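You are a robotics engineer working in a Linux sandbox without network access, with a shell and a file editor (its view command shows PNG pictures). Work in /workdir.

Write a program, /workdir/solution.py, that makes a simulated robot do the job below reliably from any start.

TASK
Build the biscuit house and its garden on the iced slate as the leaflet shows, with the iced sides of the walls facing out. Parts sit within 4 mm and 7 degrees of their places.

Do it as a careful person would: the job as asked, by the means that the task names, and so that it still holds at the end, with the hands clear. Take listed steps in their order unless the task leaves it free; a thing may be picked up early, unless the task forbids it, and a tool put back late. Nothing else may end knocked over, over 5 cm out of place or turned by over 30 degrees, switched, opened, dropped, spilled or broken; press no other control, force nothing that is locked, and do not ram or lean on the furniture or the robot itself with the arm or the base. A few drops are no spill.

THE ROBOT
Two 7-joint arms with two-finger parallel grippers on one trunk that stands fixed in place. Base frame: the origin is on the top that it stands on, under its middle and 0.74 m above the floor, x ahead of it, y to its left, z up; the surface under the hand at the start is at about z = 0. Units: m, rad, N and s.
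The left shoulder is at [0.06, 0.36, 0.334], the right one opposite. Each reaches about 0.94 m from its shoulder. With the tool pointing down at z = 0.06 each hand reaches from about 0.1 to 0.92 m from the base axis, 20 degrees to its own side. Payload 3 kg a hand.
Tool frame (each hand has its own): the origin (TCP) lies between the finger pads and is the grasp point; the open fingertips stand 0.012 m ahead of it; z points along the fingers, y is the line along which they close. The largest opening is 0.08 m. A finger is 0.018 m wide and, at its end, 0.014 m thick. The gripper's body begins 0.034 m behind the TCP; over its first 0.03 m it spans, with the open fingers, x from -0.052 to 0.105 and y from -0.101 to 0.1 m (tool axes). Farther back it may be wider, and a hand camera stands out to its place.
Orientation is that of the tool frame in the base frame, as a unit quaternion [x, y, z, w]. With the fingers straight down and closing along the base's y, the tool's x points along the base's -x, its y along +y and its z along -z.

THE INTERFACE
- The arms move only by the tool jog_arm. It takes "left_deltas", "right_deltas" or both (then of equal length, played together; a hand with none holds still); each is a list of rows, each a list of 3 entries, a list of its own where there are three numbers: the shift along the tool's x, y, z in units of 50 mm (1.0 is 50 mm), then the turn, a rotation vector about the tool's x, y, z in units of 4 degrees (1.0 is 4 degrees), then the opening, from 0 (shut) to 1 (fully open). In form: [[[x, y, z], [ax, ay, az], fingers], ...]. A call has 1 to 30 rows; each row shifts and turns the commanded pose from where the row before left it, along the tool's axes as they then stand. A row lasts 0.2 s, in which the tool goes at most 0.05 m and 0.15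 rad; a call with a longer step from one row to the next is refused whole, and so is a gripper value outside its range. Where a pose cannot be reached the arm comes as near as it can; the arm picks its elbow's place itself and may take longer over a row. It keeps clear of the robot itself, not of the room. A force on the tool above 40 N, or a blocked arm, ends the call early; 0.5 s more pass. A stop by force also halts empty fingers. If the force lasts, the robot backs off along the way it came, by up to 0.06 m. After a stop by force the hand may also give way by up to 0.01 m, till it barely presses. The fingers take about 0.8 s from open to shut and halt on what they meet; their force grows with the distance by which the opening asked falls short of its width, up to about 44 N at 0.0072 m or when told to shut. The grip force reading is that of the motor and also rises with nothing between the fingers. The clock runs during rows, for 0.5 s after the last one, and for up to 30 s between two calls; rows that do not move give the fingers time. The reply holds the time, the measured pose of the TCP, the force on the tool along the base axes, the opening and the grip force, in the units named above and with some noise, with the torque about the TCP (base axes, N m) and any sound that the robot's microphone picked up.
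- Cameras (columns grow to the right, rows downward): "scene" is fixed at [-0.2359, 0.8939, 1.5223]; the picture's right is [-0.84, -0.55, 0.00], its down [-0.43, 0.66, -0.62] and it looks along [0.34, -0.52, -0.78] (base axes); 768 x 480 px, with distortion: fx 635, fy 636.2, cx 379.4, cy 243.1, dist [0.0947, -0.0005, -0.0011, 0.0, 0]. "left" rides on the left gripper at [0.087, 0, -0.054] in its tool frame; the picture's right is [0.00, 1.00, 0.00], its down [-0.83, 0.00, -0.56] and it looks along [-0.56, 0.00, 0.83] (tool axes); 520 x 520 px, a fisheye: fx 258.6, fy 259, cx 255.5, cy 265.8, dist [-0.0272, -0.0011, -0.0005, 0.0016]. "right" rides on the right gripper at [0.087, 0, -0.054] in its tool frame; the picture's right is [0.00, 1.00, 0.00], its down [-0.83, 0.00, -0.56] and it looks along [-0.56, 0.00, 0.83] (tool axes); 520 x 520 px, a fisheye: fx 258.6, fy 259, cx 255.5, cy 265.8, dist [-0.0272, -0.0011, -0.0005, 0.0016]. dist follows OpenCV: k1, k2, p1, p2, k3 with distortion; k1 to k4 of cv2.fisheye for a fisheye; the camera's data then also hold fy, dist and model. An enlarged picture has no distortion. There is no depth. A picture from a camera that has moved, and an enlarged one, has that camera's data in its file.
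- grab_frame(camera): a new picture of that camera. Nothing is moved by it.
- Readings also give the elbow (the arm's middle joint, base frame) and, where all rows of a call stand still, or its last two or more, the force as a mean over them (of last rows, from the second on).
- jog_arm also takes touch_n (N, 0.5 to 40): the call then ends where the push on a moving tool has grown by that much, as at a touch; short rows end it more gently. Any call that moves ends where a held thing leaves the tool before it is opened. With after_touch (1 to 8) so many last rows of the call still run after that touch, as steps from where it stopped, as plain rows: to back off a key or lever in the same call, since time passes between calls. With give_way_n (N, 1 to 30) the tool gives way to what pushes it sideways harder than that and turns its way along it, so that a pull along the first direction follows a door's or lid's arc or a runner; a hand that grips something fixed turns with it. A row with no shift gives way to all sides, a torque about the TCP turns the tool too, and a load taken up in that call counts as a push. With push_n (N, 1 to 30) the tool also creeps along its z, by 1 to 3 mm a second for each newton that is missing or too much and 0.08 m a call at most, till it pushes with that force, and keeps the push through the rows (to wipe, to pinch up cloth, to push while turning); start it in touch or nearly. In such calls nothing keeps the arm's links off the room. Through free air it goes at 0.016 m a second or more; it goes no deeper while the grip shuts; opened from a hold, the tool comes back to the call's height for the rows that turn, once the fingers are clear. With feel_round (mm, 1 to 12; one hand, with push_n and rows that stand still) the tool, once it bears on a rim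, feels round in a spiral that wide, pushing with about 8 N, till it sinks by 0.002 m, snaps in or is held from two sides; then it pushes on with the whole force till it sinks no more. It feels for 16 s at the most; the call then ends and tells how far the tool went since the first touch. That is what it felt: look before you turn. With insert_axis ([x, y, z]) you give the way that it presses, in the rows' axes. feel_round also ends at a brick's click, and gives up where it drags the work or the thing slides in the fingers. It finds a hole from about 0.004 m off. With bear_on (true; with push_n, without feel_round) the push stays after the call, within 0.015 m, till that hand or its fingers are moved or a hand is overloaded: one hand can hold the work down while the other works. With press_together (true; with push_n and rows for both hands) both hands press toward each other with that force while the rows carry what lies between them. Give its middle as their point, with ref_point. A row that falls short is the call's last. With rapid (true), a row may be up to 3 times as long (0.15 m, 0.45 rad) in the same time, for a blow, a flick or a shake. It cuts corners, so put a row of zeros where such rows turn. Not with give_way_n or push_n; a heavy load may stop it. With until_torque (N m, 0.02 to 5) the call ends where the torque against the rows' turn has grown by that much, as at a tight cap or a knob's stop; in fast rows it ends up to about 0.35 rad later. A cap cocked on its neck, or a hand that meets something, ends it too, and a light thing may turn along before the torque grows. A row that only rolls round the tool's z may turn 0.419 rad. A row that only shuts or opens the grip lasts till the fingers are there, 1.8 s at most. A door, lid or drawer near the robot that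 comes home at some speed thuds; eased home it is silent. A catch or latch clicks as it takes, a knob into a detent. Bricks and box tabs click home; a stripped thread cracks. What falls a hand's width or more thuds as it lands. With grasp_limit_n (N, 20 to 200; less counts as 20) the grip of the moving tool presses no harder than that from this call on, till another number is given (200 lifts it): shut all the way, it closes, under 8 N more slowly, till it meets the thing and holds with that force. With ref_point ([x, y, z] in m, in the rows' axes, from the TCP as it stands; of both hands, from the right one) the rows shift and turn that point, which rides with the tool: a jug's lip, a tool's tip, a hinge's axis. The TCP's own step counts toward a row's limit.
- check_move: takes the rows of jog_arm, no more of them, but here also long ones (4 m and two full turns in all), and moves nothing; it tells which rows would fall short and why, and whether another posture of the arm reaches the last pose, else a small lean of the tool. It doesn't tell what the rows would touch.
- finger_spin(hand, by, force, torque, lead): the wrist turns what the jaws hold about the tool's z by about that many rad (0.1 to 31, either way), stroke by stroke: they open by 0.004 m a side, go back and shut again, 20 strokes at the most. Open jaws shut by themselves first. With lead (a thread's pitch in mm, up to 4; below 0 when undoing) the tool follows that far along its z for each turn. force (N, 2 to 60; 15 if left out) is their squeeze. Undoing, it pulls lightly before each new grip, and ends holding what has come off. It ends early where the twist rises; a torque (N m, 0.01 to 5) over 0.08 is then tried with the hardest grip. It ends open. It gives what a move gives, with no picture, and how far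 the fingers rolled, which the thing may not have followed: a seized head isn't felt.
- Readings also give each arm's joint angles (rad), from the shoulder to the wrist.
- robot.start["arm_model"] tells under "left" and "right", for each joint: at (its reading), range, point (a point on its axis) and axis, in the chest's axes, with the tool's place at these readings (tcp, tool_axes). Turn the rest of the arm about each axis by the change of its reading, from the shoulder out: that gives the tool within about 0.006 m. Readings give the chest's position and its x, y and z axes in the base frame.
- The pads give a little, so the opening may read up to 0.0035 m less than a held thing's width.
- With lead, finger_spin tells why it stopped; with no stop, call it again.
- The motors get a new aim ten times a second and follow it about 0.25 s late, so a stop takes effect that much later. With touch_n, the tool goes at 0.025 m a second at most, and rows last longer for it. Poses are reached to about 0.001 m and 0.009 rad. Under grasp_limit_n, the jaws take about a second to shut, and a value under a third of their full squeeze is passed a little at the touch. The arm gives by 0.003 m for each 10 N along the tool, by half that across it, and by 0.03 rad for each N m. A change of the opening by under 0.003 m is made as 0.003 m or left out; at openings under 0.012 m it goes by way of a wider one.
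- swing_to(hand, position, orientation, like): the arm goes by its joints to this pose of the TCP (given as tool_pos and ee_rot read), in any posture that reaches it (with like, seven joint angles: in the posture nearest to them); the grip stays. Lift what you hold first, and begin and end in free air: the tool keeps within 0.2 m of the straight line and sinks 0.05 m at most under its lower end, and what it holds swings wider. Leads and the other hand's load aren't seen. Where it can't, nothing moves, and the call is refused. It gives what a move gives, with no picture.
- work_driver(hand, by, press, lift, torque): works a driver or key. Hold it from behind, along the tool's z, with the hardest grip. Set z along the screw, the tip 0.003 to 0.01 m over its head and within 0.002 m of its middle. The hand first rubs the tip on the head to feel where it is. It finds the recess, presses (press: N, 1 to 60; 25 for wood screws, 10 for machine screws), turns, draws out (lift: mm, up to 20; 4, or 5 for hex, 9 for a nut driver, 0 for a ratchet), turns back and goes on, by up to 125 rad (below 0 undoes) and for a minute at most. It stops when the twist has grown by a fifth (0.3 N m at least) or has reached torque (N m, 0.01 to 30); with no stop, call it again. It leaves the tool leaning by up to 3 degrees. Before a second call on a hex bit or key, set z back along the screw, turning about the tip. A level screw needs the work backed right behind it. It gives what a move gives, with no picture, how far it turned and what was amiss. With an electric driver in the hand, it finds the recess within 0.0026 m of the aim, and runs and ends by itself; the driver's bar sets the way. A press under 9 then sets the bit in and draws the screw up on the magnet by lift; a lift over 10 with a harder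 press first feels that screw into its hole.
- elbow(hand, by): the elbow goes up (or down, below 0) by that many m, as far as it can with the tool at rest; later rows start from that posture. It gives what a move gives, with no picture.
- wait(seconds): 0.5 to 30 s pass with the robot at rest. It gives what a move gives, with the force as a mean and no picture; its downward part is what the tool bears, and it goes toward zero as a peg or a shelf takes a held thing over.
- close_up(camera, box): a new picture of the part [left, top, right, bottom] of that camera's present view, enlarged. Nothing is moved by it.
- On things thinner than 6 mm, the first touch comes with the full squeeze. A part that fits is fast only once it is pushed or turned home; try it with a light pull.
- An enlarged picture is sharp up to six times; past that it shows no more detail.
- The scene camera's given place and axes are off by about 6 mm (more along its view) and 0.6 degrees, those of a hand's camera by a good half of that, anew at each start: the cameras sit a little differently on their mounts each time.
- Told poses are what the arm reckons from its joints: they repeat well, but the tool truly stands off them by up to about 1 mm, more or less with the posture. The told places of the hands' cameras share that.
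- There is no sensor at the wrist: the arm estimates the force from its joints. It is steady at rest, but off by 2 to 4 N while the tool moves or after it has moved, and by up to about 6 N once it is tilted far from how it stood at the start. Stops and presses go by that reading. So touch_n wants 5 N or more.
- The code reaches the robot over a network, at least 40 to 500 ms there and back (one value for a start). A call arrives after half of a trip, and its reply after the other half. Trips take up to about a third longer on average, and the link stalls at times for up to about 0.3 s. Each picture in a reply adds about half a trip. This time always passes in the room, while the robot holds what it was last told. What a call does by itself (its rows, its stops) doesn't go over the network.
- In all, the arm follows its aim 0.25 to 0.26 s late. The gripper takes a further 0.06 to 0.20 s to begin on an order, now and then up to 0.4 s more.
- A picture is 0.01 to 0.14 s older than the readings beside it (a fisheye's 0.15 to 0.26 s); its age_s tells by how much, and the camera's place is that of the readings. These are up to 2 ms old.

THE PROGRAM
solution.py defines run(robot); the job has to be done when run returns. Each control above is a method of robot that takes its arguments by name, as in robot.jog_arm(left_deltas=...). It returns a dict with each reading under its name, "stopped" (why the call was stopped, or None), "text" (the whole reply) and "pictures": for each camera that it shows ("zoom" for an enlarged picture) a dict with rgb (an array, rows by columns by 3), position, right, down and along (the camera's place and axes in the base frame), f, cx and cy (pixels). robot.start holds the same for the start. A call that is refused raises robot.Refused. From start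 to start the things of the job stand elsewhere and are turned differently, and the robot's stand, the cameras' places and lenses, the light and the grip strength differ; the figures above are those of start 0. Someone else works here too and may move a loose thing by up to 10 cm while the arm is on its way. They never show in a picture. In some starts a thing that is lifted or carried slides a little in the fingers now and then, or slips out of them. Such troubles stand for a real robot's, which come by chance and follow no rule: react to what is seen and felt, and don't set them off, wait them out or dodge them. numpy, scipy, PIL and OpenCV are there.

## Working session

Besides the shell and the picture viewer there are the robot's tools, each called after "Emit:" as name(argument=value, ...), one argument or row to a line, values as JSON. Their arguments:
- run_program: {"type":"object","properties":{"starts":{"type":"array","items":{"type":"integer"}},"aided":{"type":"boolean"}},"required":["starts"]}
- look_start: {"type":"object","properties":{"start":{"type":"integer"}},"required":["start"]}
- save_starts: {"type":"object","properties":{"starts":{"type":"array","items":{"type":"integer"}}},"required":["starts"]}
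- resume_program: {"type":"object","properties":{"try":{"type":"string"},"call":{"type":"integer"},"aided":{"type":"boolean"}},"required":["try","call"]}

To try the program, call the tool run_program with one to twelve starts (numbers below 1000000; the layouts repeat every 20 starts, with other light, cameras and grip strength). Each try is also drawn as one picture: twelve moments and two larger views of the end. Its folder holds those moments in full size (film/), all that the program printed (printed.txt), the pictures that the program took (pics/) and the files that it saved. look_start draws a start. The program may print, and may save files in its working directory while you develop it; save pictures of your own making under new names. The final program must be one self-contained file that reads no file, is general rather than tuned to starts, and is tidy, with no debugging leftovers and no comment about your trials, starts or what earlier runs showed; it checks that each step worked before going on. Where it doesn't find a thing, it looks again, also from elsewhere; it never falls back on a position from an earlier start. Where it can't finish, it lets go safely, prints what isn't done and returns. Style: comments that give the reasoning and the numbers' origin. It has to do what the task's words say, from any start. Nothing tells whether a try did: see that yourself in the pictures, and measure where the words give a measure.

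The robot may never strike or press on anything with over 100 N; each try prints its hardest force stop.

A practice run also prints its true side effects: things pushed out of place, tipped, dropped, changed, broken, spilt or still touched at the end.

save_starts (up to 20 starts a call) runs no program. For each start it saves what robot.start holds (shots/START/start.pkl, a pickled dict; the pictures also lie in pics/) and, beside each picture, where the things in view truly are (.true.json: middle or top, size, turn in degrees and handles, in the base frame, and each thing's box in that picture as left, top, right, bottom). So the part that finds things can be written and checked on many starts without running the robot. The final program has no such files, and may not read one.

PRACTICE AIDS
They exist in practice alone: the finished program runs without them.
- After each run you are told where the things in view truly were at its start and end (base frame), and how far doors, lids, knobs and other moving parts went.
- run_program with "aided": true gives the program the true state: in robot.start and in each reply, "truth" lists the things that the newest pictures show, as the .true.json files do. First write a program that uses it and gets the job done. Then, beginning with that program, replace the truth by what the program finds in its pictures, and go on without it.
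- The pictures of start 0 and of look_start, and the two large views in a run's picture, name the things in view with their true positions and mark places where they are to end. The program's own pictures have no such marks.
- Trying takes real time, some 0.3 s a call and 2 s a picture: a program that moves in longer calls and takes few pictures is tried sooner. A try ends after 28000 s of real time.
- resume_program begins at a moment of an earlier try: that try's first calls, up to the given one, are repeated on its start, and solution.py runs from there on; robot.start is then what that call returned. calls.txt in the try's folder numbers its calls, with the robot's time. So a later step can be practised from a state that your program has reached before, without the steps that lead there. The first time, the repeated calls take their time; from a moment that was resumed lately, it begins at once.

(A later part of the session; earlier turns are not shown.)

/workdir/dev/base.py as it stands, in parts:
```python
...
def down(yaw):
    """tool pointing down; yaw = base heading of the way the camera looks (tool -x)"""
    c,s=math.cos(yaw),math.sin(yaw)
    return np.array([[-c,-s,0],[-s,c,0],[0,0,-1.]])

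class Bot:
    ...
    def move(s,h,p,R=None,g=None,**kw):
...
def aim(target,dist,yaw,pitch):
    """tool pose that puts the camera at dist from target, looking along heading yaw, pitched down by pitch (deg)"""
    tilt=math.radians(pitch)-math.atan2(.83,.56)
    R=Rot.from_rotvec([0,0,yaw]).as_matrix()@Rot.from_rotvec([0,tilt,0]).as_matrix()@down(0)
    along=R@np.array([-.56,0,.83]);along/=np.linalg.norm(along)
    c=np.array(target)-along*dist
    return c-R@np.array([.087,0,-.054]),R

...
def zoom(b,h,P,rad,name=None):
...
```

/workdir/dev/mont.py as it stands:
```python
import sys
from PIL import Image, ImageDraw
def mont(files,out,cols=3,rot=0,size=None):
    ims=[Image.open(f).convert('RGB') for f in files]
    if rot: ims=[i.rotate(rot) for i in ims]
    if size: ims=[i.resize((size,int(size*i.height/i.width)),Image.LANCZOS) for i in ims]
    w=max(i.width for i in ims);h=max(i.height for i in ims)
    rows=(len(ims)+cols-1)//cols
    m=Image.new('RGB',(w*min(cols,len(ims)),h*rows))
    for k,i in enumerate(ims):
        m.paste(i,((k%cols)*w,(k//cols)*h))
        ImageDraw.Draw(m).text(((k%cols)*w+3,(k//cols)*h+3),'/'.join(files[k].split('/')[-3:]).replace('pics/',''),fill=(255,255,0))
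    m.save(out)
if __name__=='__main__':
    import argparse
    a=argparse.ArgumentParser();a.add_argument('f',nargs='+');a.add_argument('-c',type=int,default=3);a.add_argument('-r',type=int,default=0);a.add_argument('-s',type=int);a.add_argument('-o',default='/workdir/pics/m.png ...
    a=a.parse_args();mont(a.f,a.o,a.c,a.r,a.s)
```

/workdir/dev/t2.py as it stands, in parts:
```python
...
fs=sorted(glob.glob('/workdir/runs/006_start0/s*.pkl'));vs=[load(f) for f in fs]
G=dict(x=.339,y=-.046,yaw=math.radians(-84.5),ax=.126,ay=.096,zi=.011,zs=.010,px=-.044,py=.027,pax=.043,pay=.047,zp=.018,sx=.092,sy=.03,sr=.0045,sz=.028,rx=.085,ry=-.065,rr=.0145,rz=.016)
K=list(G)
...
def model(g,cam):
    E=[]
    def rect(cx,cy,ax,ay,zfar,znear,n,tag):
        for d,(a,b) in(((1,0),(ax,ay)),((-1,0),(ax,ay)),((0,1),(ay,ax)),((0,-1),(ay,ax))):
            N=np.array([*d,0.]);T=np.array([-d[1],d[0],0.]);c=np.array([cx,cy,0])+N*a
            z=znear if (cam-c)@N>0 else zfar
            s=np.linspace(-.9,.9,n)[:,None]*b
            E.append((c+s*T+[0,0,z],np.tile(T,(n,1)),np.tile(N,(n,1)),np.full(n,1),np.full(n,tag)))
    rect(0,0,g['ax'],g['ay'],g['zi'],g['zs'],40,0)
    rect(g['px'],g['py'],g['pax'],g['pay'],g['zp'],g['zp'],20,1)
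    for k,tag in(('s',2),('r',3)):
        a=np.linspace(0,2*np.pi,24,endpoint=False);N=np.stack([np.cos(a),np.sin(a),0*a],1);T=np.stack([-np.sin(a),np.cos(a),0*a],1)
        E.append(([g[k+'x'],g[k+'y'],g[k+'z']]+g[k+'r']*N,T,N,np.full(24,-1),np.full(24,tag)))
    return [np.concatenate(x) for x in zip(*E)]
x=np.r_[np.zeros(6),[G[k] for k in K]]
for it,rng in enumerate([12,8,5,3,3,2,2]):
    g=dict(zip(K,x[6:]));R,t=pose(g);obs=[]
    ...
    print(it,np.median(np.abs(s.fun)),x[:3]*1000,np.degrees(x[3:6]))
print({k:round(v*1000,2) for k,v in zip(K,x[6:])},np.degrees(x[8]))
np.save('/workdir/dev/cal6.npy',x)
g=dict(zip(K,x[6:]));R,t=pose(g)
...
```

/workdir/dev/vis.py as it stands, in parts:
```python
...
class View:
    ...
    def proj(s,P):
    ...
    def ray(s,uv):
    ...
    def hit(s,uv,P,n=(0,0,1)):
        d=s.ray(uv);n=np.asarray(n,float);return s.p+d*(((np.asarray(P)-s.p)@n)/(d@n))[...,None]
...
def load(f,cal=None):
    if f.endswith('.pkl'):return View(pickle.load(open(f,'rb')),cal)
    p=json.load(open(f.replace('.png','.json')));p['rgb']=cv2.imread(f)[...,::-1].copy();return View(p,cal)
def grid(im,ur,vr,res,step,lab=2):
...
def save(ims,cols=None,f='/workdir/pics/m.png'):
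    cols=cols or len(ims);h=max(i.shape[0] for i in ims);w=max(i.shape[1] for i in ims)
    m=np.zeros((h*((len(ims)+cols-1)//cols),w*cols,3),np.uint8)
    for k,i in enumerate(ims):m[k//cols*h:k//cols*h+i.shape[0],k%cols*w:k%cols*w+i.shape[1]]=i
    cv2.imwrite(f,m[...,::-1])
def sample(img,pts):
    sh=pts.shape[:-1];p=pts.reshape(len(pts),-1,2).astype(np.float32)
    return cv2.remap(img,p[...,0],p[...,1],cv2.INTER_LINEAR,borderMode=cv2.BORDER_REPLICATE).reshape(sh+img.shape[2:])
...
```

```bash
cd /workdir; python3 - <<'EOF'
s=open('dev/t2.py').read()
s=s.replace("def rect(cx,cy,ax,ay,zfar,znear,n,tag):","def rect(cx,cy,ax,ay,zfar,znear,n,tag,pol=1):").replace("np.full(n,1),np.full(n,tag)","np.full(n,pol),np.full(n,tag)")
s=s.replace("    rect(g['px']","    rect(0,0,.13,.1,g['zt'],g['z0'],40,-1,-1)\n    rect(g['px']").replace("G=dict(","G=dict(zt=.010,z0=0.,").replace("x[8]","x[10]").replace("sx=.092,sy=.03,","sx=.09,sy=.028,").replace("round(v*1000,2)","float(round(v*1000,2))")
s=s.replace("[12,8,5,3,3,2,2]","[12,6,5,4,3,3,2,2]")
s+='''
ims=[]
for n,z,ur,vr in(('s1_house',.0185,(-.11,.02),(-.04,.09)),('s1_tree',.028,(.05,.13),(-.09,.04)),('s1_fence',.017,(-.13,.04),(-.1,-.06))):
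    v=load(f'/workdir/runs/006_start0/{n}.pkl',x[:6])
    ims.append(grid(v.rect(t+[0,0,z],R[:,0],R[:,1],ur,vr,.00025),ur,vr,.00025,.01,2))
save(ims)
'''
open('dev/t2.py','w').write(s)
EOF
python3 dev/t2.py
```

```text
0 0.14067598176680174 [ 1.032   0.2399 -0.3861] [-0.5457 -0.2957 -0.0422]
1 0.13967052188059562 [ 1.0287  0.2535 -0.4188] [-0.5481 -0.2949 -0.0689]
2 0.13341730333224056 [ 1.1552  0.196  -0.5501] [-0.5398 -0.3389 -0.0063]
3 0.1286230666598817 [ 1.1466  0.2018 -0.5615] [-0.5375 -0.3374 -0.0112]
4 0.12443563402198064 [ 1.1435  0.206  -0.6019] [-0.5369 -0.3369 -0.011 ]
5 0.12461014845416131 [ 1.1433  0.2084 -0.6111] [-0.5365 -0.3369 -0.0109]
6 0.12012705182724419 [ 1.1427  0.2137 -0.6757] [-0.536  -0.3372 -0.0061]
7 0.11984201071071869 [ 1.1426  0.2165 -0.6856] [-0.5356 -0.3372 -0.0059]
{'zt': 12.34, 'z0': 0.84, 'x': 338.65, 'y': -45.45, 'yaw': -1478.93, 'ax': 125.14, 'ay': 95.12, 'zi': 15.72, 'zs': 14.06, 'px': -41.83, 'py': 26.04, 'pax': 42.55, 'pay': 46.1, 'zp': 25.88, 'sx': 90.2, 'sy': 30.08, 'sr': 4.35, 'sz': 27.01, 'rx': 85.13, 'ry': -62.19, 'rr': 14.25, 'rz': 20.84} -84.73646617783709
0/s0_all.pkl [-0.1093 -0.0337 -0.1552] 0.013 0.085
0/s1_all.pkl [-0.0712  0.0197 -0.0042] 0.019 0.049
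0/s2_all.pkl [ 0.039  -0.1033 -0.0613] -0.054 0.099
0/s3_all.pkl [-0.0704 -0.2584  0.2011] -0.026 0.088
0/s4_all.pkl [ 0.113  -0.1575  0.1043] -0.029 0.087
0/s5_all.pkl [0.2024 0.129  0.3578] -0.027 0.088
0/s6_all.pkl [-0.085   0.0567  0.0471] -0.018 0.053
0/s7_all.pkl [ 0.0636  0.1    -0.2594] 0.008 0.058
```

View /workdir/pics/m.png

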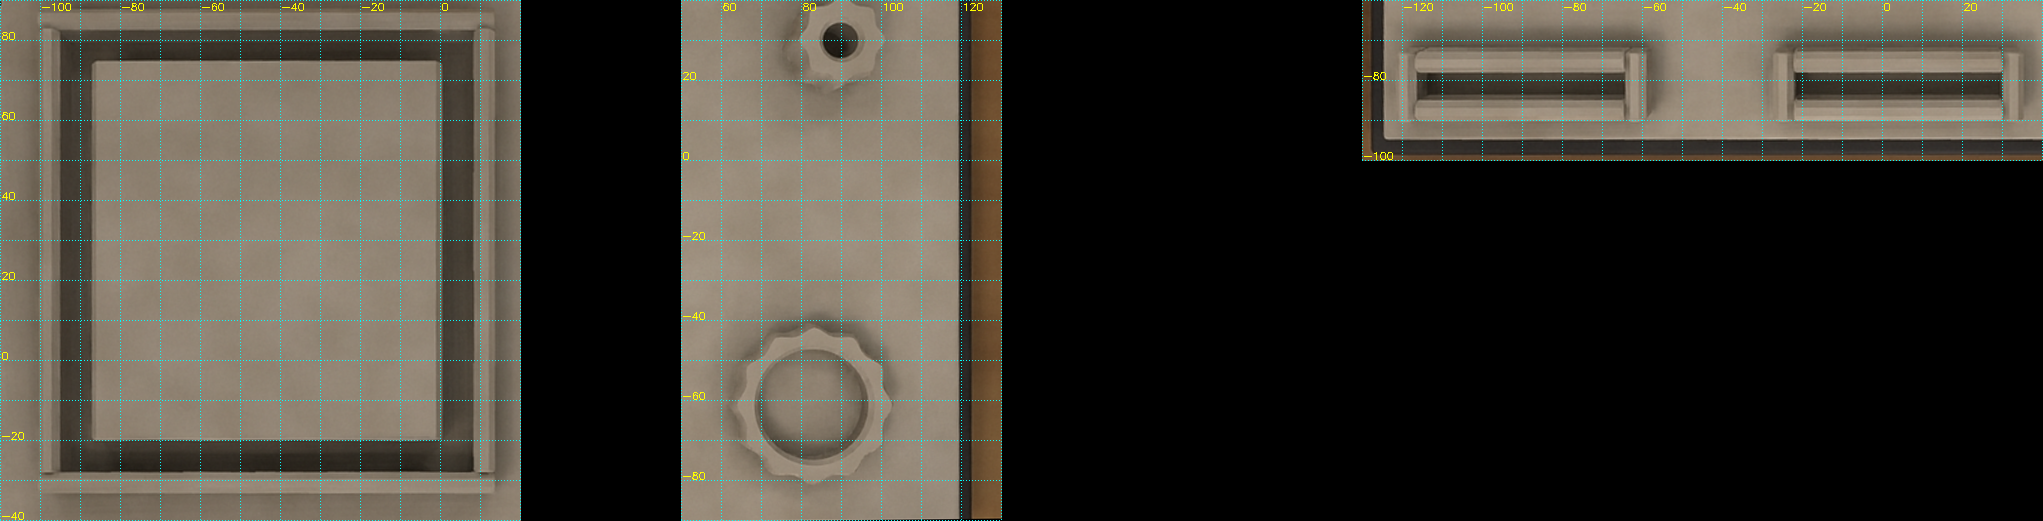

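```bash
cd /workdir; cat > dev/e5.py <<'EOF'
def run(robot):
    b=Bot(robot)
    T=np.array([0.33865,-0.04545,0.014])
    def loc(x,y,z=0.014):
        a=math.radians(-84.74);return T+[x*math.cos(a)-y*math.sin(a),x*math.sin(a)+y*math.cos(a),z-0.014]
    def go(h,Tg,d,yaw,pitch):
        p,R=aim(Tg,d,math.radians(yaw),pitch)
        r=b.move(h,p,R);b.last=robot.wait(seconds=0.5)
        assert np.linalg.norm(np.array(r[h+'_tool_pos'])-p)<0.004,r['text']
    b.move('left',[0.5,0.3,0.35])
    b.move('right',[0.45,-0.15,0.25])
    go('right',loc(0.012,-0.03),0.19,95,45)
    zoom(b,'right',loc(0.012,-0.025,.022),0.014,'a_corner');zoom(b,'right',loc(0.03,-0.08,.02),0.014,'a_fence');zoom(b,'right',T,0.16,'a_all')
    go('right',loc(0.012,-0.03),0.19,95,85)
    zoom(b,'right',loc(0.008,-0.022,.022),0.014,'b_corner');zoom(b,'right',loc(0.026,-0.08,.02),0.014,'b_fence');zoom(b,'right',loc(0.09,0.03,.028),0.014,'b_sock');zoom(b,'right',T,0.16,'b_all')
    go('right',loc(0.09,0.03),0.17,5,88)
    zoom(b,'right',loc(0.09,0.03,.028),0.014,'c_sock');zoom(b,'right',loc(0.085,-0.062,.02),0.022,'c_ring');zoom(b,'right',loc(-0.09,-0.08,.02),0.035,'c_fence');zoom(b,'right',T,0.16,'c_all')
    # right board
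    b.move('right',[0.45,-0.15,0.22],down(0))
    go('right',[.40,-.40,.02],0.24,-45,50)
    zoom(b,'right',[.42,-.36,.03],0.08,'d_roof');zoom(b,'right',[.46,-.445,.046],0.045,'d_stick');robot.grab_frame(camera='right')
    go('right',[.40,-.40,.02],0.24,-90,45)
    zoom(b,'right',[.42,-.36,.03],0.08,'e_roof');zoom(b,'right',[.46,-.445,.046],0.045,'e_stick');robot.grab_frame(camera='right')
    b.move('right',[0.42,-0.3,0.2],down(0))
    go('right',[.36,-.40,.02],0.24,90,60);robot.grab_frame(camera='right')
    zoom(b,'right',[.42,-.36,.03],0.08,'f_roof');zoom(b,'right',[.28,-.362,.02],0.06,'f_star')
    go('right',[.32,-.42,.02],0.24,170,60);robot.grab_frame(camera='right')
    zoom(b,'right',[.28,-.362,.02],0.06,'g_star');zoom(b,'right',[.211,-.532,.006],0.02,'g_tiny');zoom(b,'right',[.335,-.50,.01],0.04,'g_tip')
    b.move('right',[0.42,-0.3,0.25],down(1.5))
    b.move('right',[0.42,-0.3,0.3],down(0))
    # left board, by the right hand (calibrated)
    b.move('left',[0.45,0.6,0.42])
    b.move('right',[0.35,0.1,0.25],down(0))
    go('right',[.395,.25,.05],0.25,10,42)
    zoom(b,'right',[.395,.302,.054],0.08,'h_gable');zoom(b,'right',[.395,.173,.036],0.055,'h_wall');zoom(b,'right',[.325,.258,.026],0.035,'h_fence');zoom(b,'right',[.264,.192,.034],0.035,'h_snow');robot.grab_frame(camera='right')
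    go('right',[.33,.23,.03],0.24,90,45)
    zoom(b,'right',[.395,.173,.036],0.045,'i_wall');zoom(b,'right',[.325,.258,.026],0.03,'i_fence');zoom(b,'right',[.264,.192,.034],0.035,'i_snow');zoom(b,'right',[.259,.27,.024],0.04,'i_roll');robot.grab_frame(camera='right')
    go('right',[.36,.23,.03],0.25,160,55)
    zoom(b,'right',[.395,.173,.036],0.055,'j_wall');zoom(b,'right',[.325,.258,.026],0.035,'j_fence');zoom(b,'right',[.395,.302,.054],0.08,'j_gable');robot.grab_frame(camera='right')
    # the other hand seen from the side
    b.move('right',[0.4,0.1,0.3],down(1.57))
    b.move('right',[0.45,0.0,0.38],Rot.from_rotvec([.7,0,0]).as_matrix()@down(1.57))
    b.move('left',[0.47,0.28,0.36],down(0))
    b.last=robot.wait(seconds=0.5);print(b.last['text'])
    zoom(b,'right',[.45,.28,.42],0.13,'k_hand');zoom(b,'right',[.47,.24,.37],0.04,'k_fing')
    b.move('left',[0.47,0.28,0.36],down(-1.57))
    b.last=robot.wait(seconds=0.5);print(b.last['text'])
    zoom(b,'right',[.45,.28,.42],0.13,'l_hand');zoom(b,'right',[.47,.28,.37],0.07,'l_fing')
EOF
cat dev/base.py dev/e5.py > solution.py
```

```text
(no output)
```

Emit:
run_program(
  starts=[0],
)

```text
start 0: the program ran to its end; ended at 81 s after 76 calls; force stops 0; side effects: none; picture: runs/007_start0/film.png
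truly, at the start (base frame, m): iced slate middle [0.339, -0.046, 0.014], turned -84.0 degrees; door gable middle [0.395, 0.302, 0.054], turned -90.0 degrees; biscuit wall middle [0.395, 0.173, 0.036], turned -90.0 degrees; biscuit roof middle [0.42, -0.265, 0.031], turned -90.0 degrees; biscuit fence middle [0.325, 0.338, 0.026], turned -90.0 degrees; round window gable middle [0.46, 0.302, 0.054], turned -90.0 degrees; biscuit wall middle [0.46, 0.173, 0.036], turned -90.0 degrees; biscuit roof middle [0.42, -0.36, 0.031], turned -90.0 degrees; biscuit fence middle [0.325, 0.258, 0.026], turned -90.0 degrees; wafer roll middle [0.259, 0.295, 0.024], turned 0.0 degrees; sugar snowman middle [0.264, 0.192, 0.034], turned 148.0 degrees; chocolate stick middle [0.46, -0.445, 0.046], turned -90.0 degrees; large star biscuit middle [0.28, -0.26, 0.016], turned -90.0 degrees; medium star biscuit middle [0.28, -0.393, 0.016], turned -90.0 degrees; small star biscuit middle [0.28, -0.332, 0.016], turned -90.0 degrees; tiny star biscuit middle [0.211, -0.532, 0.006], turned -131.0 degrees
truly, at the end (base frame, m): iced slate middle [0.339, -0.046, 0.014], turned -84.0 degrees; door gable middle [0.395, 0.302, 0.054], turned -90.0 degrees; biscuit wall middle [0.395, 0.173, 0.036], turned -90.0 degrees; biscuit roof middle [0.42, -0.265, 0.031], turned -90.0 degrees; biscuit fence middle [0.325, 0.338, 0.026], turned -90.0 degrees; round window gable middle [0.46, 0.302, 0.054], turned -90.0 degrees; biscuit wall middle [0.46, 0.173, 0.036], turned -90.0 degrees; biscuit roof middle [0.42, -0.36, 0.031], turned -90.0 degrees; biscuit fence middle [0.325, 0.258, 0.026], turned -90.0 degrees; wafer roll middle [0.259, 0.295, 0.024], turned 0.0 degrees; sugar snowman middle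 [0.264, 0.192, 0.034], turned 148.0 degrees; chocolate stick middle [0.46, -0.445, 0.046], turned -90.0 degrees; large star biscuit middle [0.28, -0.26, 0.016], turned -90.0 degrees; medium star biscuit middle [0.28, -0.393, 0.016], turned -90.0 degrees; small star biscuit middle [0.28, -0.332, 0.016], turned -90.0 degrees; tiny star biscuit middle [0.211, -0.532, 0.006], turned -131.0 degrees
242, 154, 370, 281] 3.51 times; it has an f, cx and cy of its own 907.9
zoom j_fence [211, 262, 276, 327] 7.50 times; it has an f, cx and cy of its own 1939.8
zoom j_gable [83, 185, 256, 359] 2.35 times; it has an f, cx and cy of its own 606.9
move right [0.4 0.1 0.3] err [-0.3  0.1  0.4] rot [ 0.32 -0.32 -0.12] None 70.1 []
move right [0.45 0.   0.38] err [ 0.  -0.2 -0.2] rot [ 0.35 -0.13  0.08] None 72.0 []
move left [0.47 0.28 0.36] err [-0.2  0.4  0.3] rot [0. 0. 0.] None 75.0 []
clock: 76.2
left_tool_pos: [0.4698, 0.2804, 0.3602]
left_ee_rot: [0.0, 1.0, 0.0, 0.0]
left_ft_force: [1.5, 0.9, -0.9]
left_mean force: [1.47, 0.89, -0.84]
left_moment: [-0.04, 0.17, 0.08]
left_finger_gap: 0.08
left_finger_force: 0.1
left_joint angles: [0.208, -0.419, -0.014, 2.429, -0.007, 1.131, 0.197]
left_elbow: [0.0081, 0.372, 0.656]
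right_tool_pos: [0.45, 0.0002, 0.3796]
right_ee_rot: [0.664, -0.663, -0.243, -0.244]
right_ft_force: [1.1, 1.1, -0.6]
right_mean force: [1.02, 1.07, -0.64]
right_moment: [-0.07, 0.28, 0.04]
right_finger_gap: 0.08
right_finger_force: 0.1
right_joint angles: [0.351, -0.253, 0.26, 2.349, 0.923, 0.815, -1.539]
right_elbow: [0.051, -0.3409, 0.66]
chest position: [0.0002, 0.0, 0.3339]
chest axes: [[1.0, 0.0, 0.0], [0.0, 1.0, 0.0], [0.0, 0.0, 1.0]]
zoom k_hand [168, 285, 343, 460] 2.14 times; it has an f, cx and cy of its own 552.8
zoom k_fing [210, 309, 271, 370] 7.50 times; it has an f, cx and cy of its own 1939.8
move left [0.47 0.28 0.36] err [ 0.1  0.1 -0.3] rot [ 0.16  0.   -0.05] None 79.7 []
clock: 80.9
left_tool_pos: [0.4701, 0.2801, 0.3598]
left_ee_rot: [0.706, 0.708, 0.001, -0.001]
left_ft_force: [1.1, -0.2, -0.3]
left_mean force: [1.03, -0.2, -0.26]
left_moment: [-0.13, 0.12, -0.11]
left_finger_gap: 0.08
left_finger_force: 0.1
left_joint angles: [0.485, -0.433, -0.265, 2.428, -0.122, 1.138, -1.272]
left_elbow: [0.017, 0.4072, 0.6538]
right_tool_pos: [0.45, 0.0001, 0.3796]
right_ee_rot: [0.664, -0.663, -0.243, -0.244]
right_ft_force: [1.0, 1.2, -0.5]
right_mean force: [1.04, 1.08, -0.62]
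right_moment: [-0.1, 0.27, 0.03]
right_finger_gap: 0.08
right_finger_force: 0.1
right_joint angles: [0.351, -0.255, 0.26, 2.351, 0.923, 0.815, -1.539]
right_elbow: [0.051, -0.3409, 0.66]
chest position: [0.0002, 0.0, 0.3339]
chest axes: [[1.0, 0.0, 0.0], [0.0, 1.0, 0.0], [0.0, 0.0, 1.0]]
zoom l_hand [168, 285, 343, 460] 2.14 times; it has an f, cx and cy of its own 552.8
zoom l_fing [195, 291, 290, 386] 4.82 times; it has an f, cx and cy of its own 1245.3
```

```bash
cd /workdir/runs/007_start0; python3 /workdir/dev/mont.py a_corner.png a_fence.png b_corner.png c_sock.png  k_hand.png l_hand.png l_fing.png k_fing.png j_fence.png j_gable.png e_roof.png g_tip.png -r 180 -c 4 -s 400
```

```text
(no output)
```

View /workdir/pics/m.png

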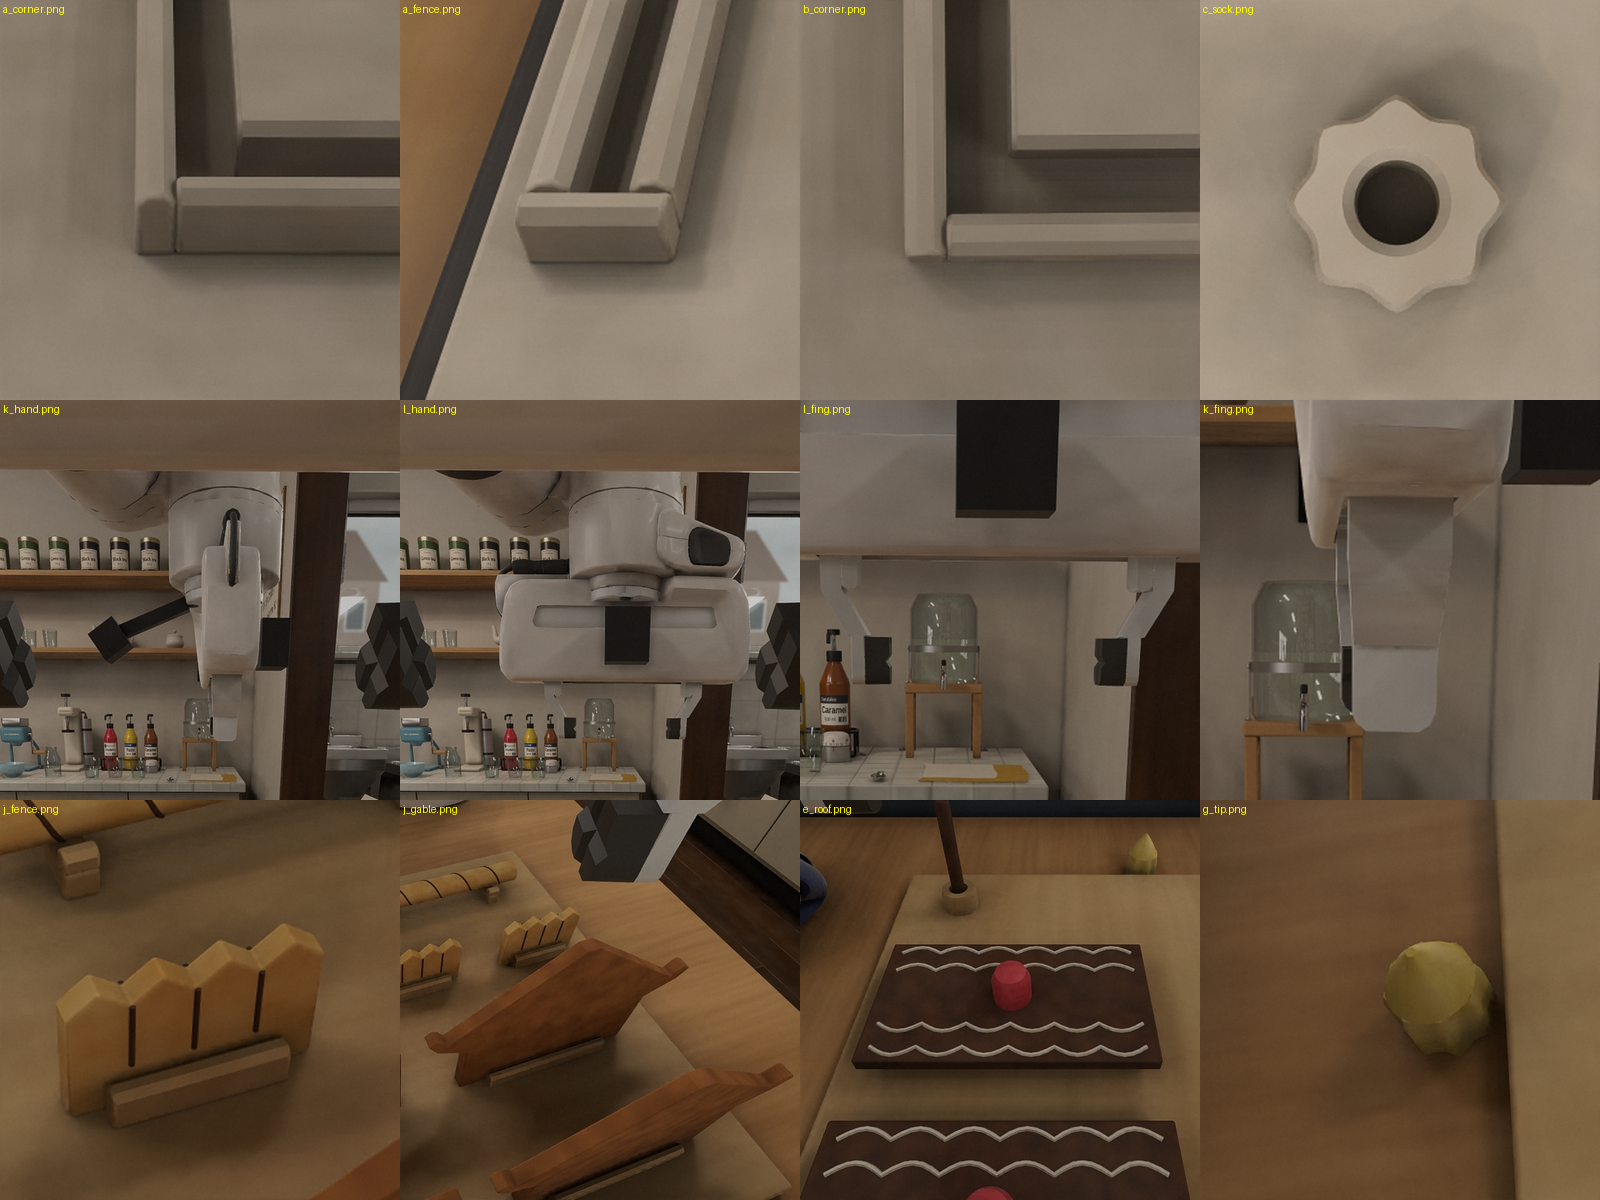

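```bash
cd /workdir; cat > dev/t3.py <<'EOF'
import sys;sys.path.insert(0,'/workdir/dev')
from vis import *
x=np.load('/workdir/dev/cal6.npy');cal=x[:6]
def R(n,O,U,V,ur,vr,res,step,lab=1,run='007',gain=1.5):
    v=load(f'/workdir/runs/{run}_start0/{n}.pkl',cal);O=np.array(O)+[0,0,.0007]
    if U is None:
        d=O-v.p;d[2]=0;d/=np.linalg.norm(d);U=[d[1],-d[0],0]
    return grid(np.clip(v.rect(O,U,V,ur,vr,res)*gain,0,255).astype(np.uint8),ur,vr,res,step,lab)
if __name__=='__main__':
  Z=[0,0,1];Y=[0,-1,0]
  a=R('h_gable',[.3915,.302,.01],Y,Z,(-.075,.075),(-.003,.093),.00015,.005,2)
  b=R('h_wall',[.3915,.173,.01],Y,Z,(-.05,.05),(-.003,.058),.0002,.005,2)
  c=R('h_fence',[.322,.258,.01],Y,Z,(-.03,.03),(-.003,.036),.00012,.005,1)
  m=np.zeros((a.shape[0],a.shape[1]+510,3),np.uint8);m[:,:a.shape[1]]=a;m[:b.shape[0],a.shape[1]:a.shape[1]+b.shape[1]]=b;m[310:310+c.shape[0],a.shape[1]:a.shape[1]+c.shape[1]]=c
  save([m])
EOF
python3 dev/t3.py
```

```text
(no output)
```

View /workdir/pics/m.png

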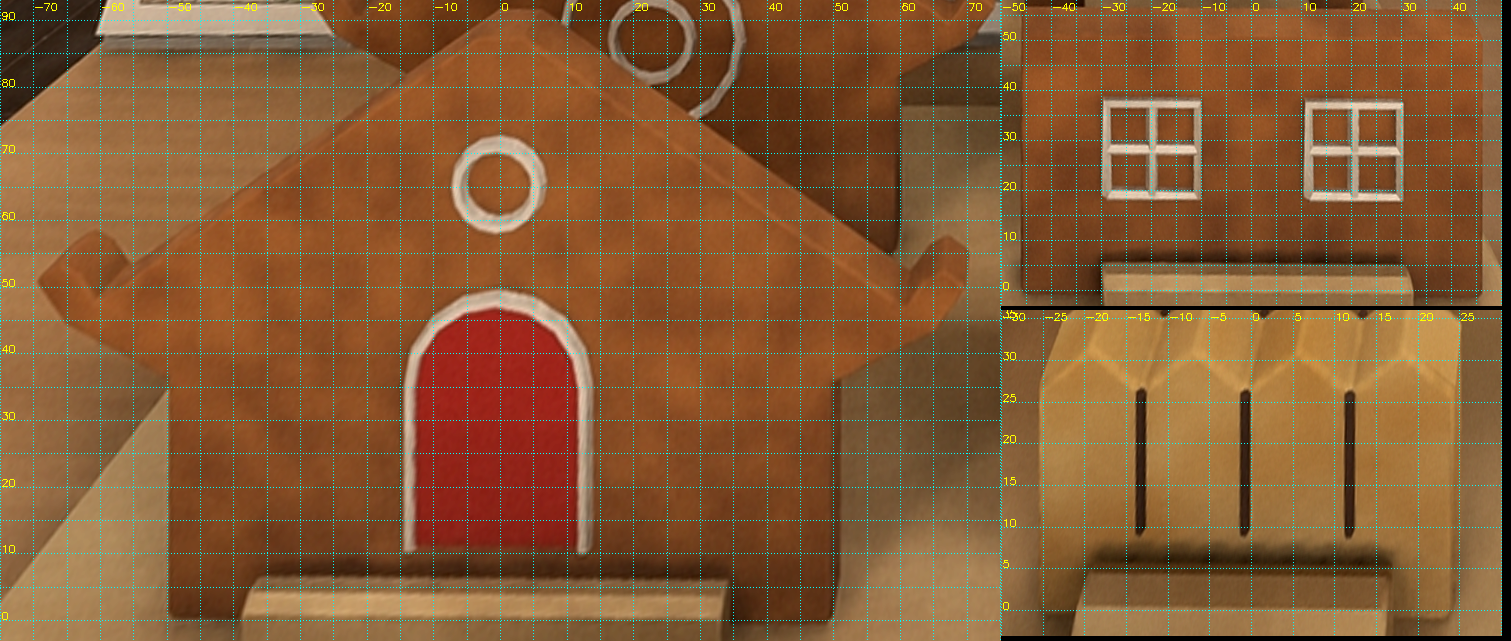

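```bash
cd /workdir; cat > dev/t4.py <<'EOF'
from t3 import *
Z=[0,0,1];Y=[0,-1,0];X=[1,0,0]
ims=[R('i_snow',[.264,.192,.01],None,Z,(-.02,.02),(-.012,.06),.00015,.005,2),
R('l_fing',[.47,.28,.36],X,Z,(.03,.07),(-.02,.05),.00015,.005,2,gain=2.5),
R('k_fing',[.47,.232,.36],X,Z,(-.025,.025),(-.02,.05),.00015,.005,2,gain=2),
R('k_hand',[.47,.28,.36],X,Z,(-.12,.08),(-.03,.17),.00042,.01,2,gain=2),
R('g_star',[.28,-.362,.021],Y,X,(-.06,.06),(-.03,.03),.0002,.005,2),
R('g_tiny',[.211,-.532,.011],Y,X,(-.018,.018),(-.018,.018),.00012,.005,1),
R('star',[.28,-.26,.021],Y,X,(-.028,.028),(-.028,.028),.00012,.005,2,run='004'),
R('e_roof',[.42,-.36,.025],Y,X,(-.045,.045),(-.07,.07),.0003,.005,2,gain=2.5)]
m=np.zeros((960,1700,3),np.uint8);x=0
for k,i in enumerate(ims):
    if k==4:x=0
    y=0 if k<4 else 485
    m[y:y+i.shape[0],x:x+i.shape[1]]=i;x+=i.shape[1]+4
save([m])
EOF
cd dev; python3 t4.py
```

```text
(no output)
```

View /workdir/pics/m.png

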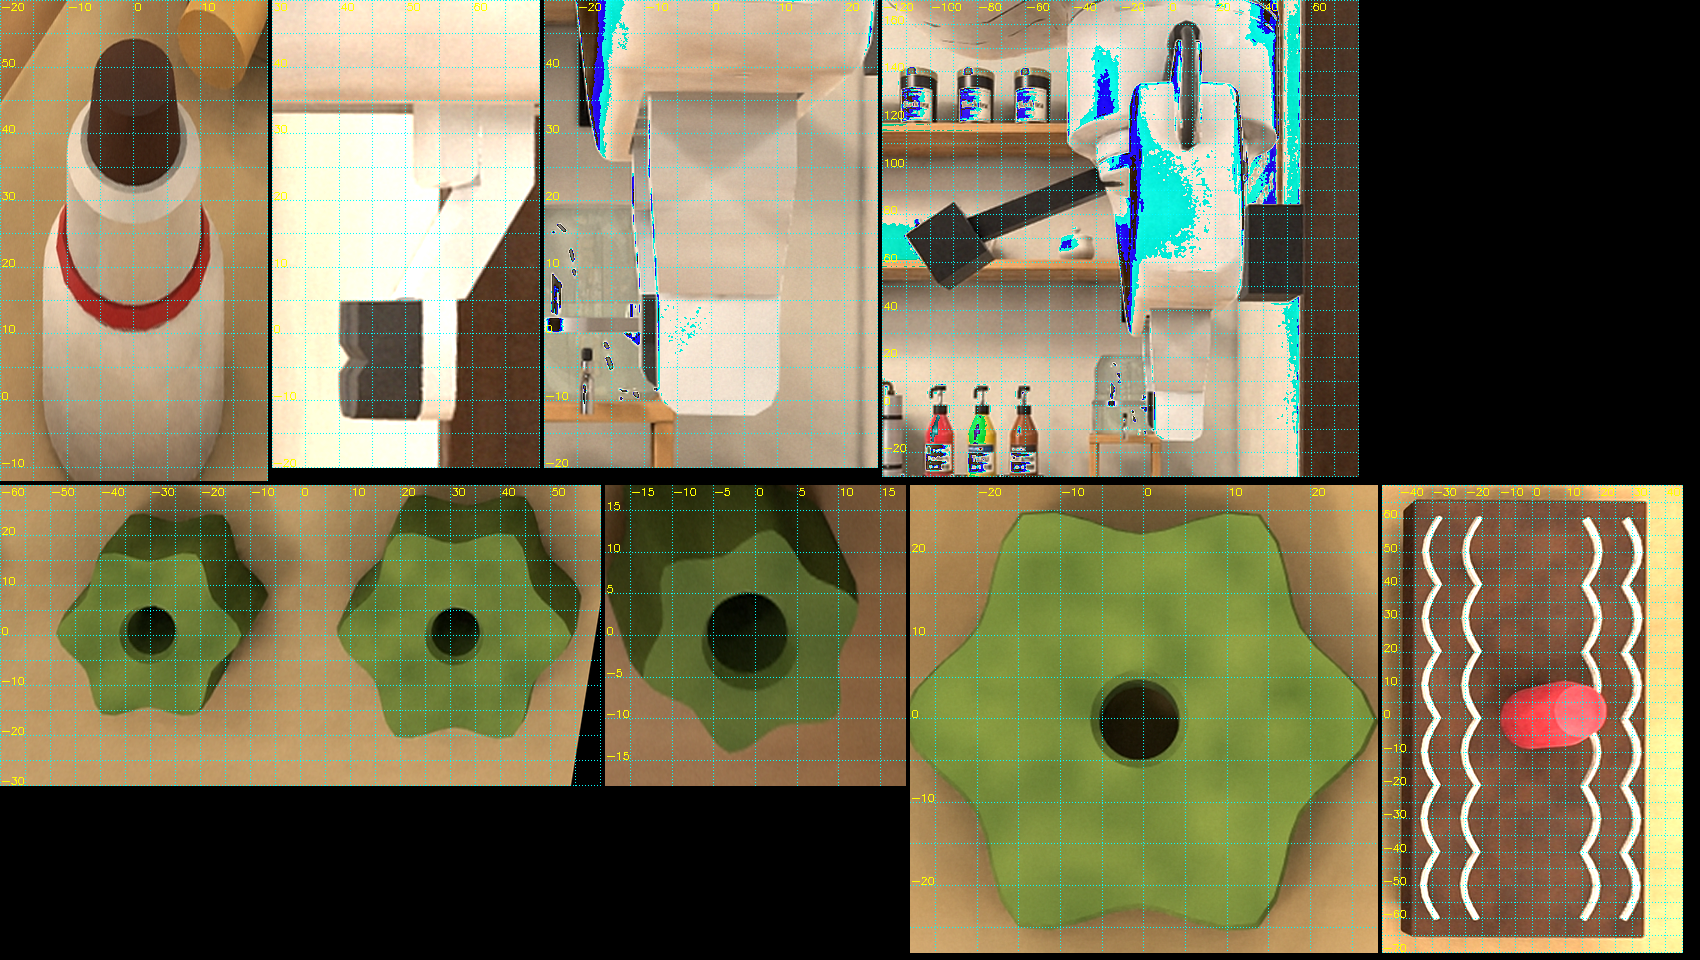

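```bash
cd /workdir; cat > dev/t5.py <<'EOF'
from vis import *
ims=[]
def ortho(v,z,ur=(-.6,.8),vr=(-.15,.9),res=.002):
    return grid(v.rect([0,0,z],[0,-1,0],[1,0,0],ur,vr,res),ur,vr,res,.1,1)
st=lambda s,c:View(pickle.load(open(f'/workdir/shots/{s}/start.pkl','rb'))['pictures'][c])
ims=[ortho(st(5,'scene'),0),ortho(st(5,'right'),.16,(.3,.9),(.1,.9)),ortho(st(0,'right'),.16,(.3,.9),(.1,.9)),ortho(st(2,'scene'),.16,(.3,.9),(.1,.9))]
m=np.zeros((530,1620,3),np.uint8);x=0
for i in ims:m[:i.shape[0],x:x+i.shape[1]]=i;x+=i.shape[1]+3
save([m])
print([t for t in json.load(open('/workdir/shots/2/pics/000_scene.true.json'))['things'] if 'tip' in t['name']])
EOF
cd dev; python3 t5.py
```

```text
[{'name': 'meringue tip', 'centre': [0.495, -0.454, 0.027], 'size': [0.02, 0.02, 0.033], 'yaw': -161.0, 'tilt': 0, 'foot_top_z': [0.01, 0.043], 'box': [507, 304, 519, 321]}]
```

View /workdir/pics/m.png

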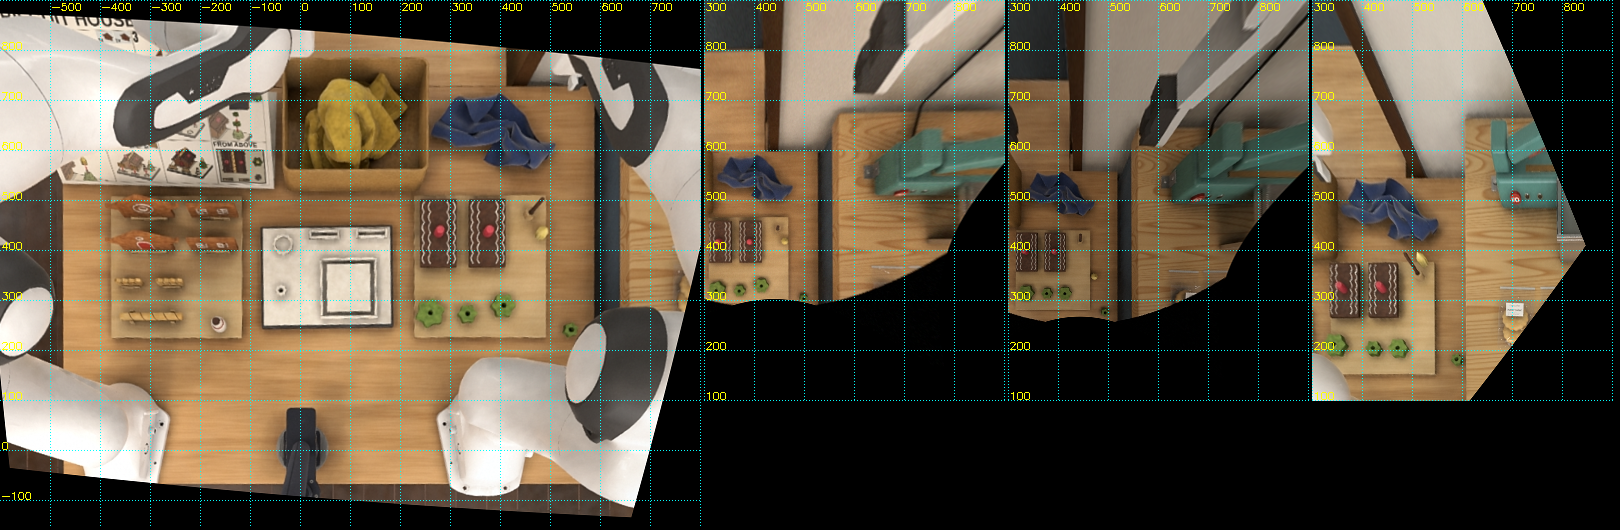

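```bash
cd /workdir; cat > dev/t6.py <<'EOF'
from vis import *
x=np.load('/workdir/dev/cal6.npy');cal=x[:6]
Rs=Rot.from_rotvec([0,0,x[10]]).as_matrix();t=np.array([x[8],x[9],.0007])
def prof(n,a,b,run='007'):
    v=load(f'/workdir/runs/{run}_start0/{n}.pkl',cal);a,b=np.array(a)/1e3,np.array(b)/1e3
    s=np.linspace(0,1,400)[:,None];P=a+s*(b-a);k=np.abs(b-a).argmax();o=np.zeros(3);o[1-k]=1
    pts=np.stack([v.proj((P+o*d)@Rs.T+t) for d in np.linspace(-.002,.002,21)],1)
    g=sample(v.rgb.astype(np.float32).mean(2),pts).mean(1);d=np.gradient(cv2.GaussianBlur(g,(1,7),1.5).ravel())
    pk=[i for i in range(2,398) if abs(d[i])>.45 and abs(d[i])>=abs(d[i-1]) and abs(d[i])>abs(d[i+1])]
    print(n,'cam',((v.p-t)@Rs*1000).round(0),[(round(float(P[i,k]*1000),2),int(d[i]*10)) for i in pk])
for n in('a_corner','b_corner'):
    prof(n,(-2,-35,25),(-2,-15,25))
prof('b_corner',(-4,-15,25),(18,-15,25))
prof('s1_house',(-105,20,25),(-78,20,25),'006');prof('s1_house',(-5,20,25),(20,20,25),'006')
prof('s1_house',(-40,-35,25),(-40,-12,25),'006');prof('s1_house',(-40,65,25),(-40,88,25),'006')
prof('s7_house',(-40,-35,25),(-40,-12,25),'006');prof('s7_house',(-40,65,25),(-40,88,25),'006')
for z in(22,23):
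  prof('b_fence',(22,-92,z),(22,-68,z));prof('s1_fence',(10,-92,z),(10,-68,z),'006');prof('s7_fence',(10,-92,z),(10,-68,z),'006')
prof('s1_fence',(-125,-80,23),(-50,-80,23),'006');prof('s1_fence',(-35,-80,23),(40,-80,23),'006');prof('b_fence',(20,-80,23),(40,-80,23))
prof('c_sock',(77,30,28),(103,30,28));prof('c_sock',(90,17,28),(90,43,28))
# star outline
v=load('/workdir/runs/004_start0/star.pkl',cal)
c=np.array([.28,-.26,.0217]);th=np.radians(np.arange(0,360,2.5));r=np.linspace(.015,.032,200)
P=c+r[None,:,None]*np.stack([np.sin(th),-np.cos(th),0*th],1)[:,None]
im=v.rgb.astype(np.float32);g=sample(im[...,1]-im[...,0],v.proj(P));e=r[(g>-8).sum(1)]
print((e.reshape(6,24).mean(0)*1000).round(1))
# leaflet corners
def tri(obs):
    A=np.zeros((3,3));b=np.zeros(3)
    for f,uv in obs:
        v=load(f);d=v.ray([519-uv[0],519-uv[1]]);M=np.eye(3)-np.outer(d,d);A+=M;b+=M@v.p
    return np.linalg.solve(A,b)
a,b='/workdir/runs/003_start0/pics/003_left.png','/workdir/runs/003_start0/pics/010_left.png'
print(tri([(a,(146,406)),(b,(162,249))]),tri([(a,(219,267)),(b,(219,117))]),tri([(a,(312,269)),(b,(305,117))]))
v=load(a);print([v.hit([519-u,519-w],[.527,0,0],[1,0,-.577]) for u,w in((133,172),(452,180))])
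EOF
cd dev; python3 t6.py
```

```text
a_corner cam [146. -31. 148.] [(-32.99, 58), (-29.44, -23), (-27.93, -130), (-27.58, 7), (-23.87, 10), (-23.42, 6), (-19.96, 59), (-19.51, -10)]
b_corner cam [ 28. -30. 203.] [(-33.6, -14), (-33.3, 90), (-33.05, -6), (-31.84, -10), (-29.79, -38), (-28.23, -131), (-27.93, 5), (-23.87, 6), (-23.72, 6), (-23.52, 5), (-20.81, 19), (-20.31, 92), (-19.91, -12), (-19.56, 11)]
b_corner cam [ 28. -30. 203.] [(-0.91, -54), (0.85, -79), (1.29, -8), (2.01, 16), (3.61, 4), (4.71, 5), (8.3, -8), (8.57, 93), (9.67, -5), (9.95, 47), (10.23, -4), (11.99, -31), (13.64, -42), (13.97, 6), (14.31, -19), (14.58, 9), (16.18, 7), (16.73, 4)]
s1_house cam [  1. -23. 283.] [(-100.2, -5), (-97.49, 33), (-96.61, 12), (-94.51, -29), (-92.48, -61), (-91.8, 5), (-88.02, 5), (-84.7, 66), (-83.75, 22)]
s1_house cam [  1. -23. 283.] [(-1.05, -50), (-0.18, 5), (0.51, -58), (3.15, 5), (8.1, 60), (8.72, -7), (9.72, 32), (11.67, -21), (12.54, 5), (13.23, -35), (14.55, 6), (16.87, 4), (17.49, 5)]
s1_house cam [  1. -23. 283.] [(-33.44, -12), (-32.81, 50), (-32.41, -7), (-31.54, 5), (-29.35, -17), (-28.37, 10), (-27.74, -107), (-27.05, 5), (-23.24, 11), (-22.32, 5), (-20.07, 86), (-19.44, -17)]
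s1_house cam [  1. -23. 283.] [(71.8, 10), (72.21, -115), (72.9, 9), (76.7, 13), (79.76, 75), (80.45, -8), (83.91, -31), (84.94, -21)]
s7_house cam [ -1.  24. 283.] [(-32.98, 24), (-31.66, 5), (-29.64, -22), (-27.91, -59), (-26.47, -28), (-25.78, 4), (-22.15, 6), (-21.45, 4), (-20.76, -5), (-20.3, 78), (-19.67, -10)]
s7_house cam [ -1.  24. 283.] [(71.34, 4), (72.03, -92), (72.72, 6), (78.03, 6), (79.01, -6), (79.64, 64), (80.28, -4), (81.49, 7), (83.45, -18), (84.66, -35), (85.29, 5)]
b_fence cam [ 28. -30. 203.] [(-91.82, -5), (-88.99, 57), (-87.91, -18), (-85.86, -40), (-83.88, -98), (-83.46, -6), (-82.86, -7), (-82.2, -48), (-78.89, 21), (-77.14, 131), (-73.95, -19), (-72.09, -59), (-70.77, -31), (-69.92, 5)]
s1_fence cam [  1. -23. 283.] [(-90.62, -9), (-88.57, 41), (-87.49, -16), (-85.44, -35), (-84.12, 12), (-83.46, -55), (-82.32, -35), (-78.59, 14), (-77.56, -4), (-76.84, 103), (-76.12, -6), (-73.41, -21), (-72.39, 5), (-71.67, -56), (-71.25, 5), (-70.65, -22), (-68.84, 5)]
s7_fence cam [ -1.  24. 283.] [(-91.82, 105), (-91.16, -19), (-90.08, -5), (-88.63, 41), (-87.85, -12), (-85.74, -34), (-84.0, 6), (-83.58, -71), (-82.86, 5), (-82.5, -5), (-81.11, -29), (-78.23, 9), (-77.5, -6), (-76.78, 115), (-75.7, 6), (-73.89, -22), (-71.73, -42), (-71.01, 6), (-69.62, -21), (-68.84, 5), (-68.24, 5)]
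b_fence cam [ 28. -30. 203.] [(-91.82, -15), (-88.63, 58), (-87.61, -18), (-85.56, -41), (-83.58, -98), (-83.16, -6), (-82.56, -7), (-81.89, -48), (-78.59, 21), (-76.9, 130), (-73.71, -19), (-71.85, -59), (-70.53, -32), (-69.68, 5), (-68.42, 4)]
s1_fence cam [  1. -23. 283.] [(-90.38, -9), (-88.33, 41), (-87.25, -17), (-85.2, -35), (-83.88, 12), (-83.22, -55), (-82.62, 4), (-82.14, -35), (-78.35, 15), (-77.38, -4), (-76.66, 102), (-75.94, -6), (-73.23, -20), (-72.15, 5), (-71.49, -56), (-71.07, 5), (-70.47, -22), (-68.72, 5)]
s7_fence cam [ -1.  24. 283.] [(-91.46, 117), (-90.74, -19), (-89.65, -5), (-88.21, 41), (-87.43, -12), (-85.32, -35), (-83.64, 6), (-83.16, -71), (-82.44, 5), (-82.08, -5), (-80.69, -29), (-77.8, 9), (-77.14, -6), (-76.36, 114), (-75.34, 6), (-73.53, -22), (-71.37, -43), (-70.65, 6), (-69.26, -21), (-68.48, 4)]
s1_fence cam [  1. -23. 283.] [(-124.62, -72), (-123.68, 11), (-121.62, 187), (-120.49, -14), (-117.86, 37), (-115.79, -55), (-113.53, -139), (-112.22, -21), (-110.9, -29), (-109.77, 10), (-108.27, 11), (-62.59, 175), (-61.47, 46), (-59.4, -47), (-57.52, -76), (-54.7, 17), (-53.2, 24), (-51.13, 11)]
s1_fence cam [  1. -23. 283.] [(-31.99, -5), (-29.17, -16), (-27.48, 11), (-26.73, 20), (-25.23, 32), (-23.16, -77), (-21.47, -143), (-19.96, 13), (-17.71, 5), (29.29, 146), (30.98, 34), (33.05, -64), (34.36, -35), (35.49, 15), (37.37, 20), (38.87, 12)]
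b_fence cam [ 28. -30. 203.] [(29.02, -7), (29.27, -11), (29.57, 197), (31.18, 15), (33.23, -65), (33.53, 4), (34.69, -44), (34.99, 5), (35.69, 6), (36.29, 8), (36.84, 5), (37.19, 6), (37.49, 5), (37.84, 7), (38.15, 7), (38.8, 7)]
c_sock cam [ 90.  24. 184.] [(78.04, -4), (78.56, -5), (79.22, 23), (84.1, -52), (85.41, -92), (94.07, 91), (95.38, 24), (98.89, -4), (100.26, -27), (100.98, 6), (101.63, 5), (102.15, 6), (102.67, 6)]
c_sock cam [ 90.  24. 184.] [(19.48, 13), (20.32, 11), (25.08, -40), (25.8, -4), (26.32, -132), (34.98, 105), (35.64, 5), (35.96, 5), (36.35, 5), (40.65, -22), (41.18, -37), (41.89, -8)]
[28.6 28.1 27.7 27.1 26.4 25.7 25.  24.4 23.8 23.3 23.  22.8 22.7 22.9 23.1 23.4 23.9 24.5 25.2 25.9 26.6 27.3 27.8 28.3]
[ 0.538   0.4805 -0.0121] [0.6597 0.3774 0.1417] [0.6473 0.2618 0.147 ]
[array([0.6777, 0.4727, 0.2611]), array([0.679 , 0.0652, 0.2635])]
```

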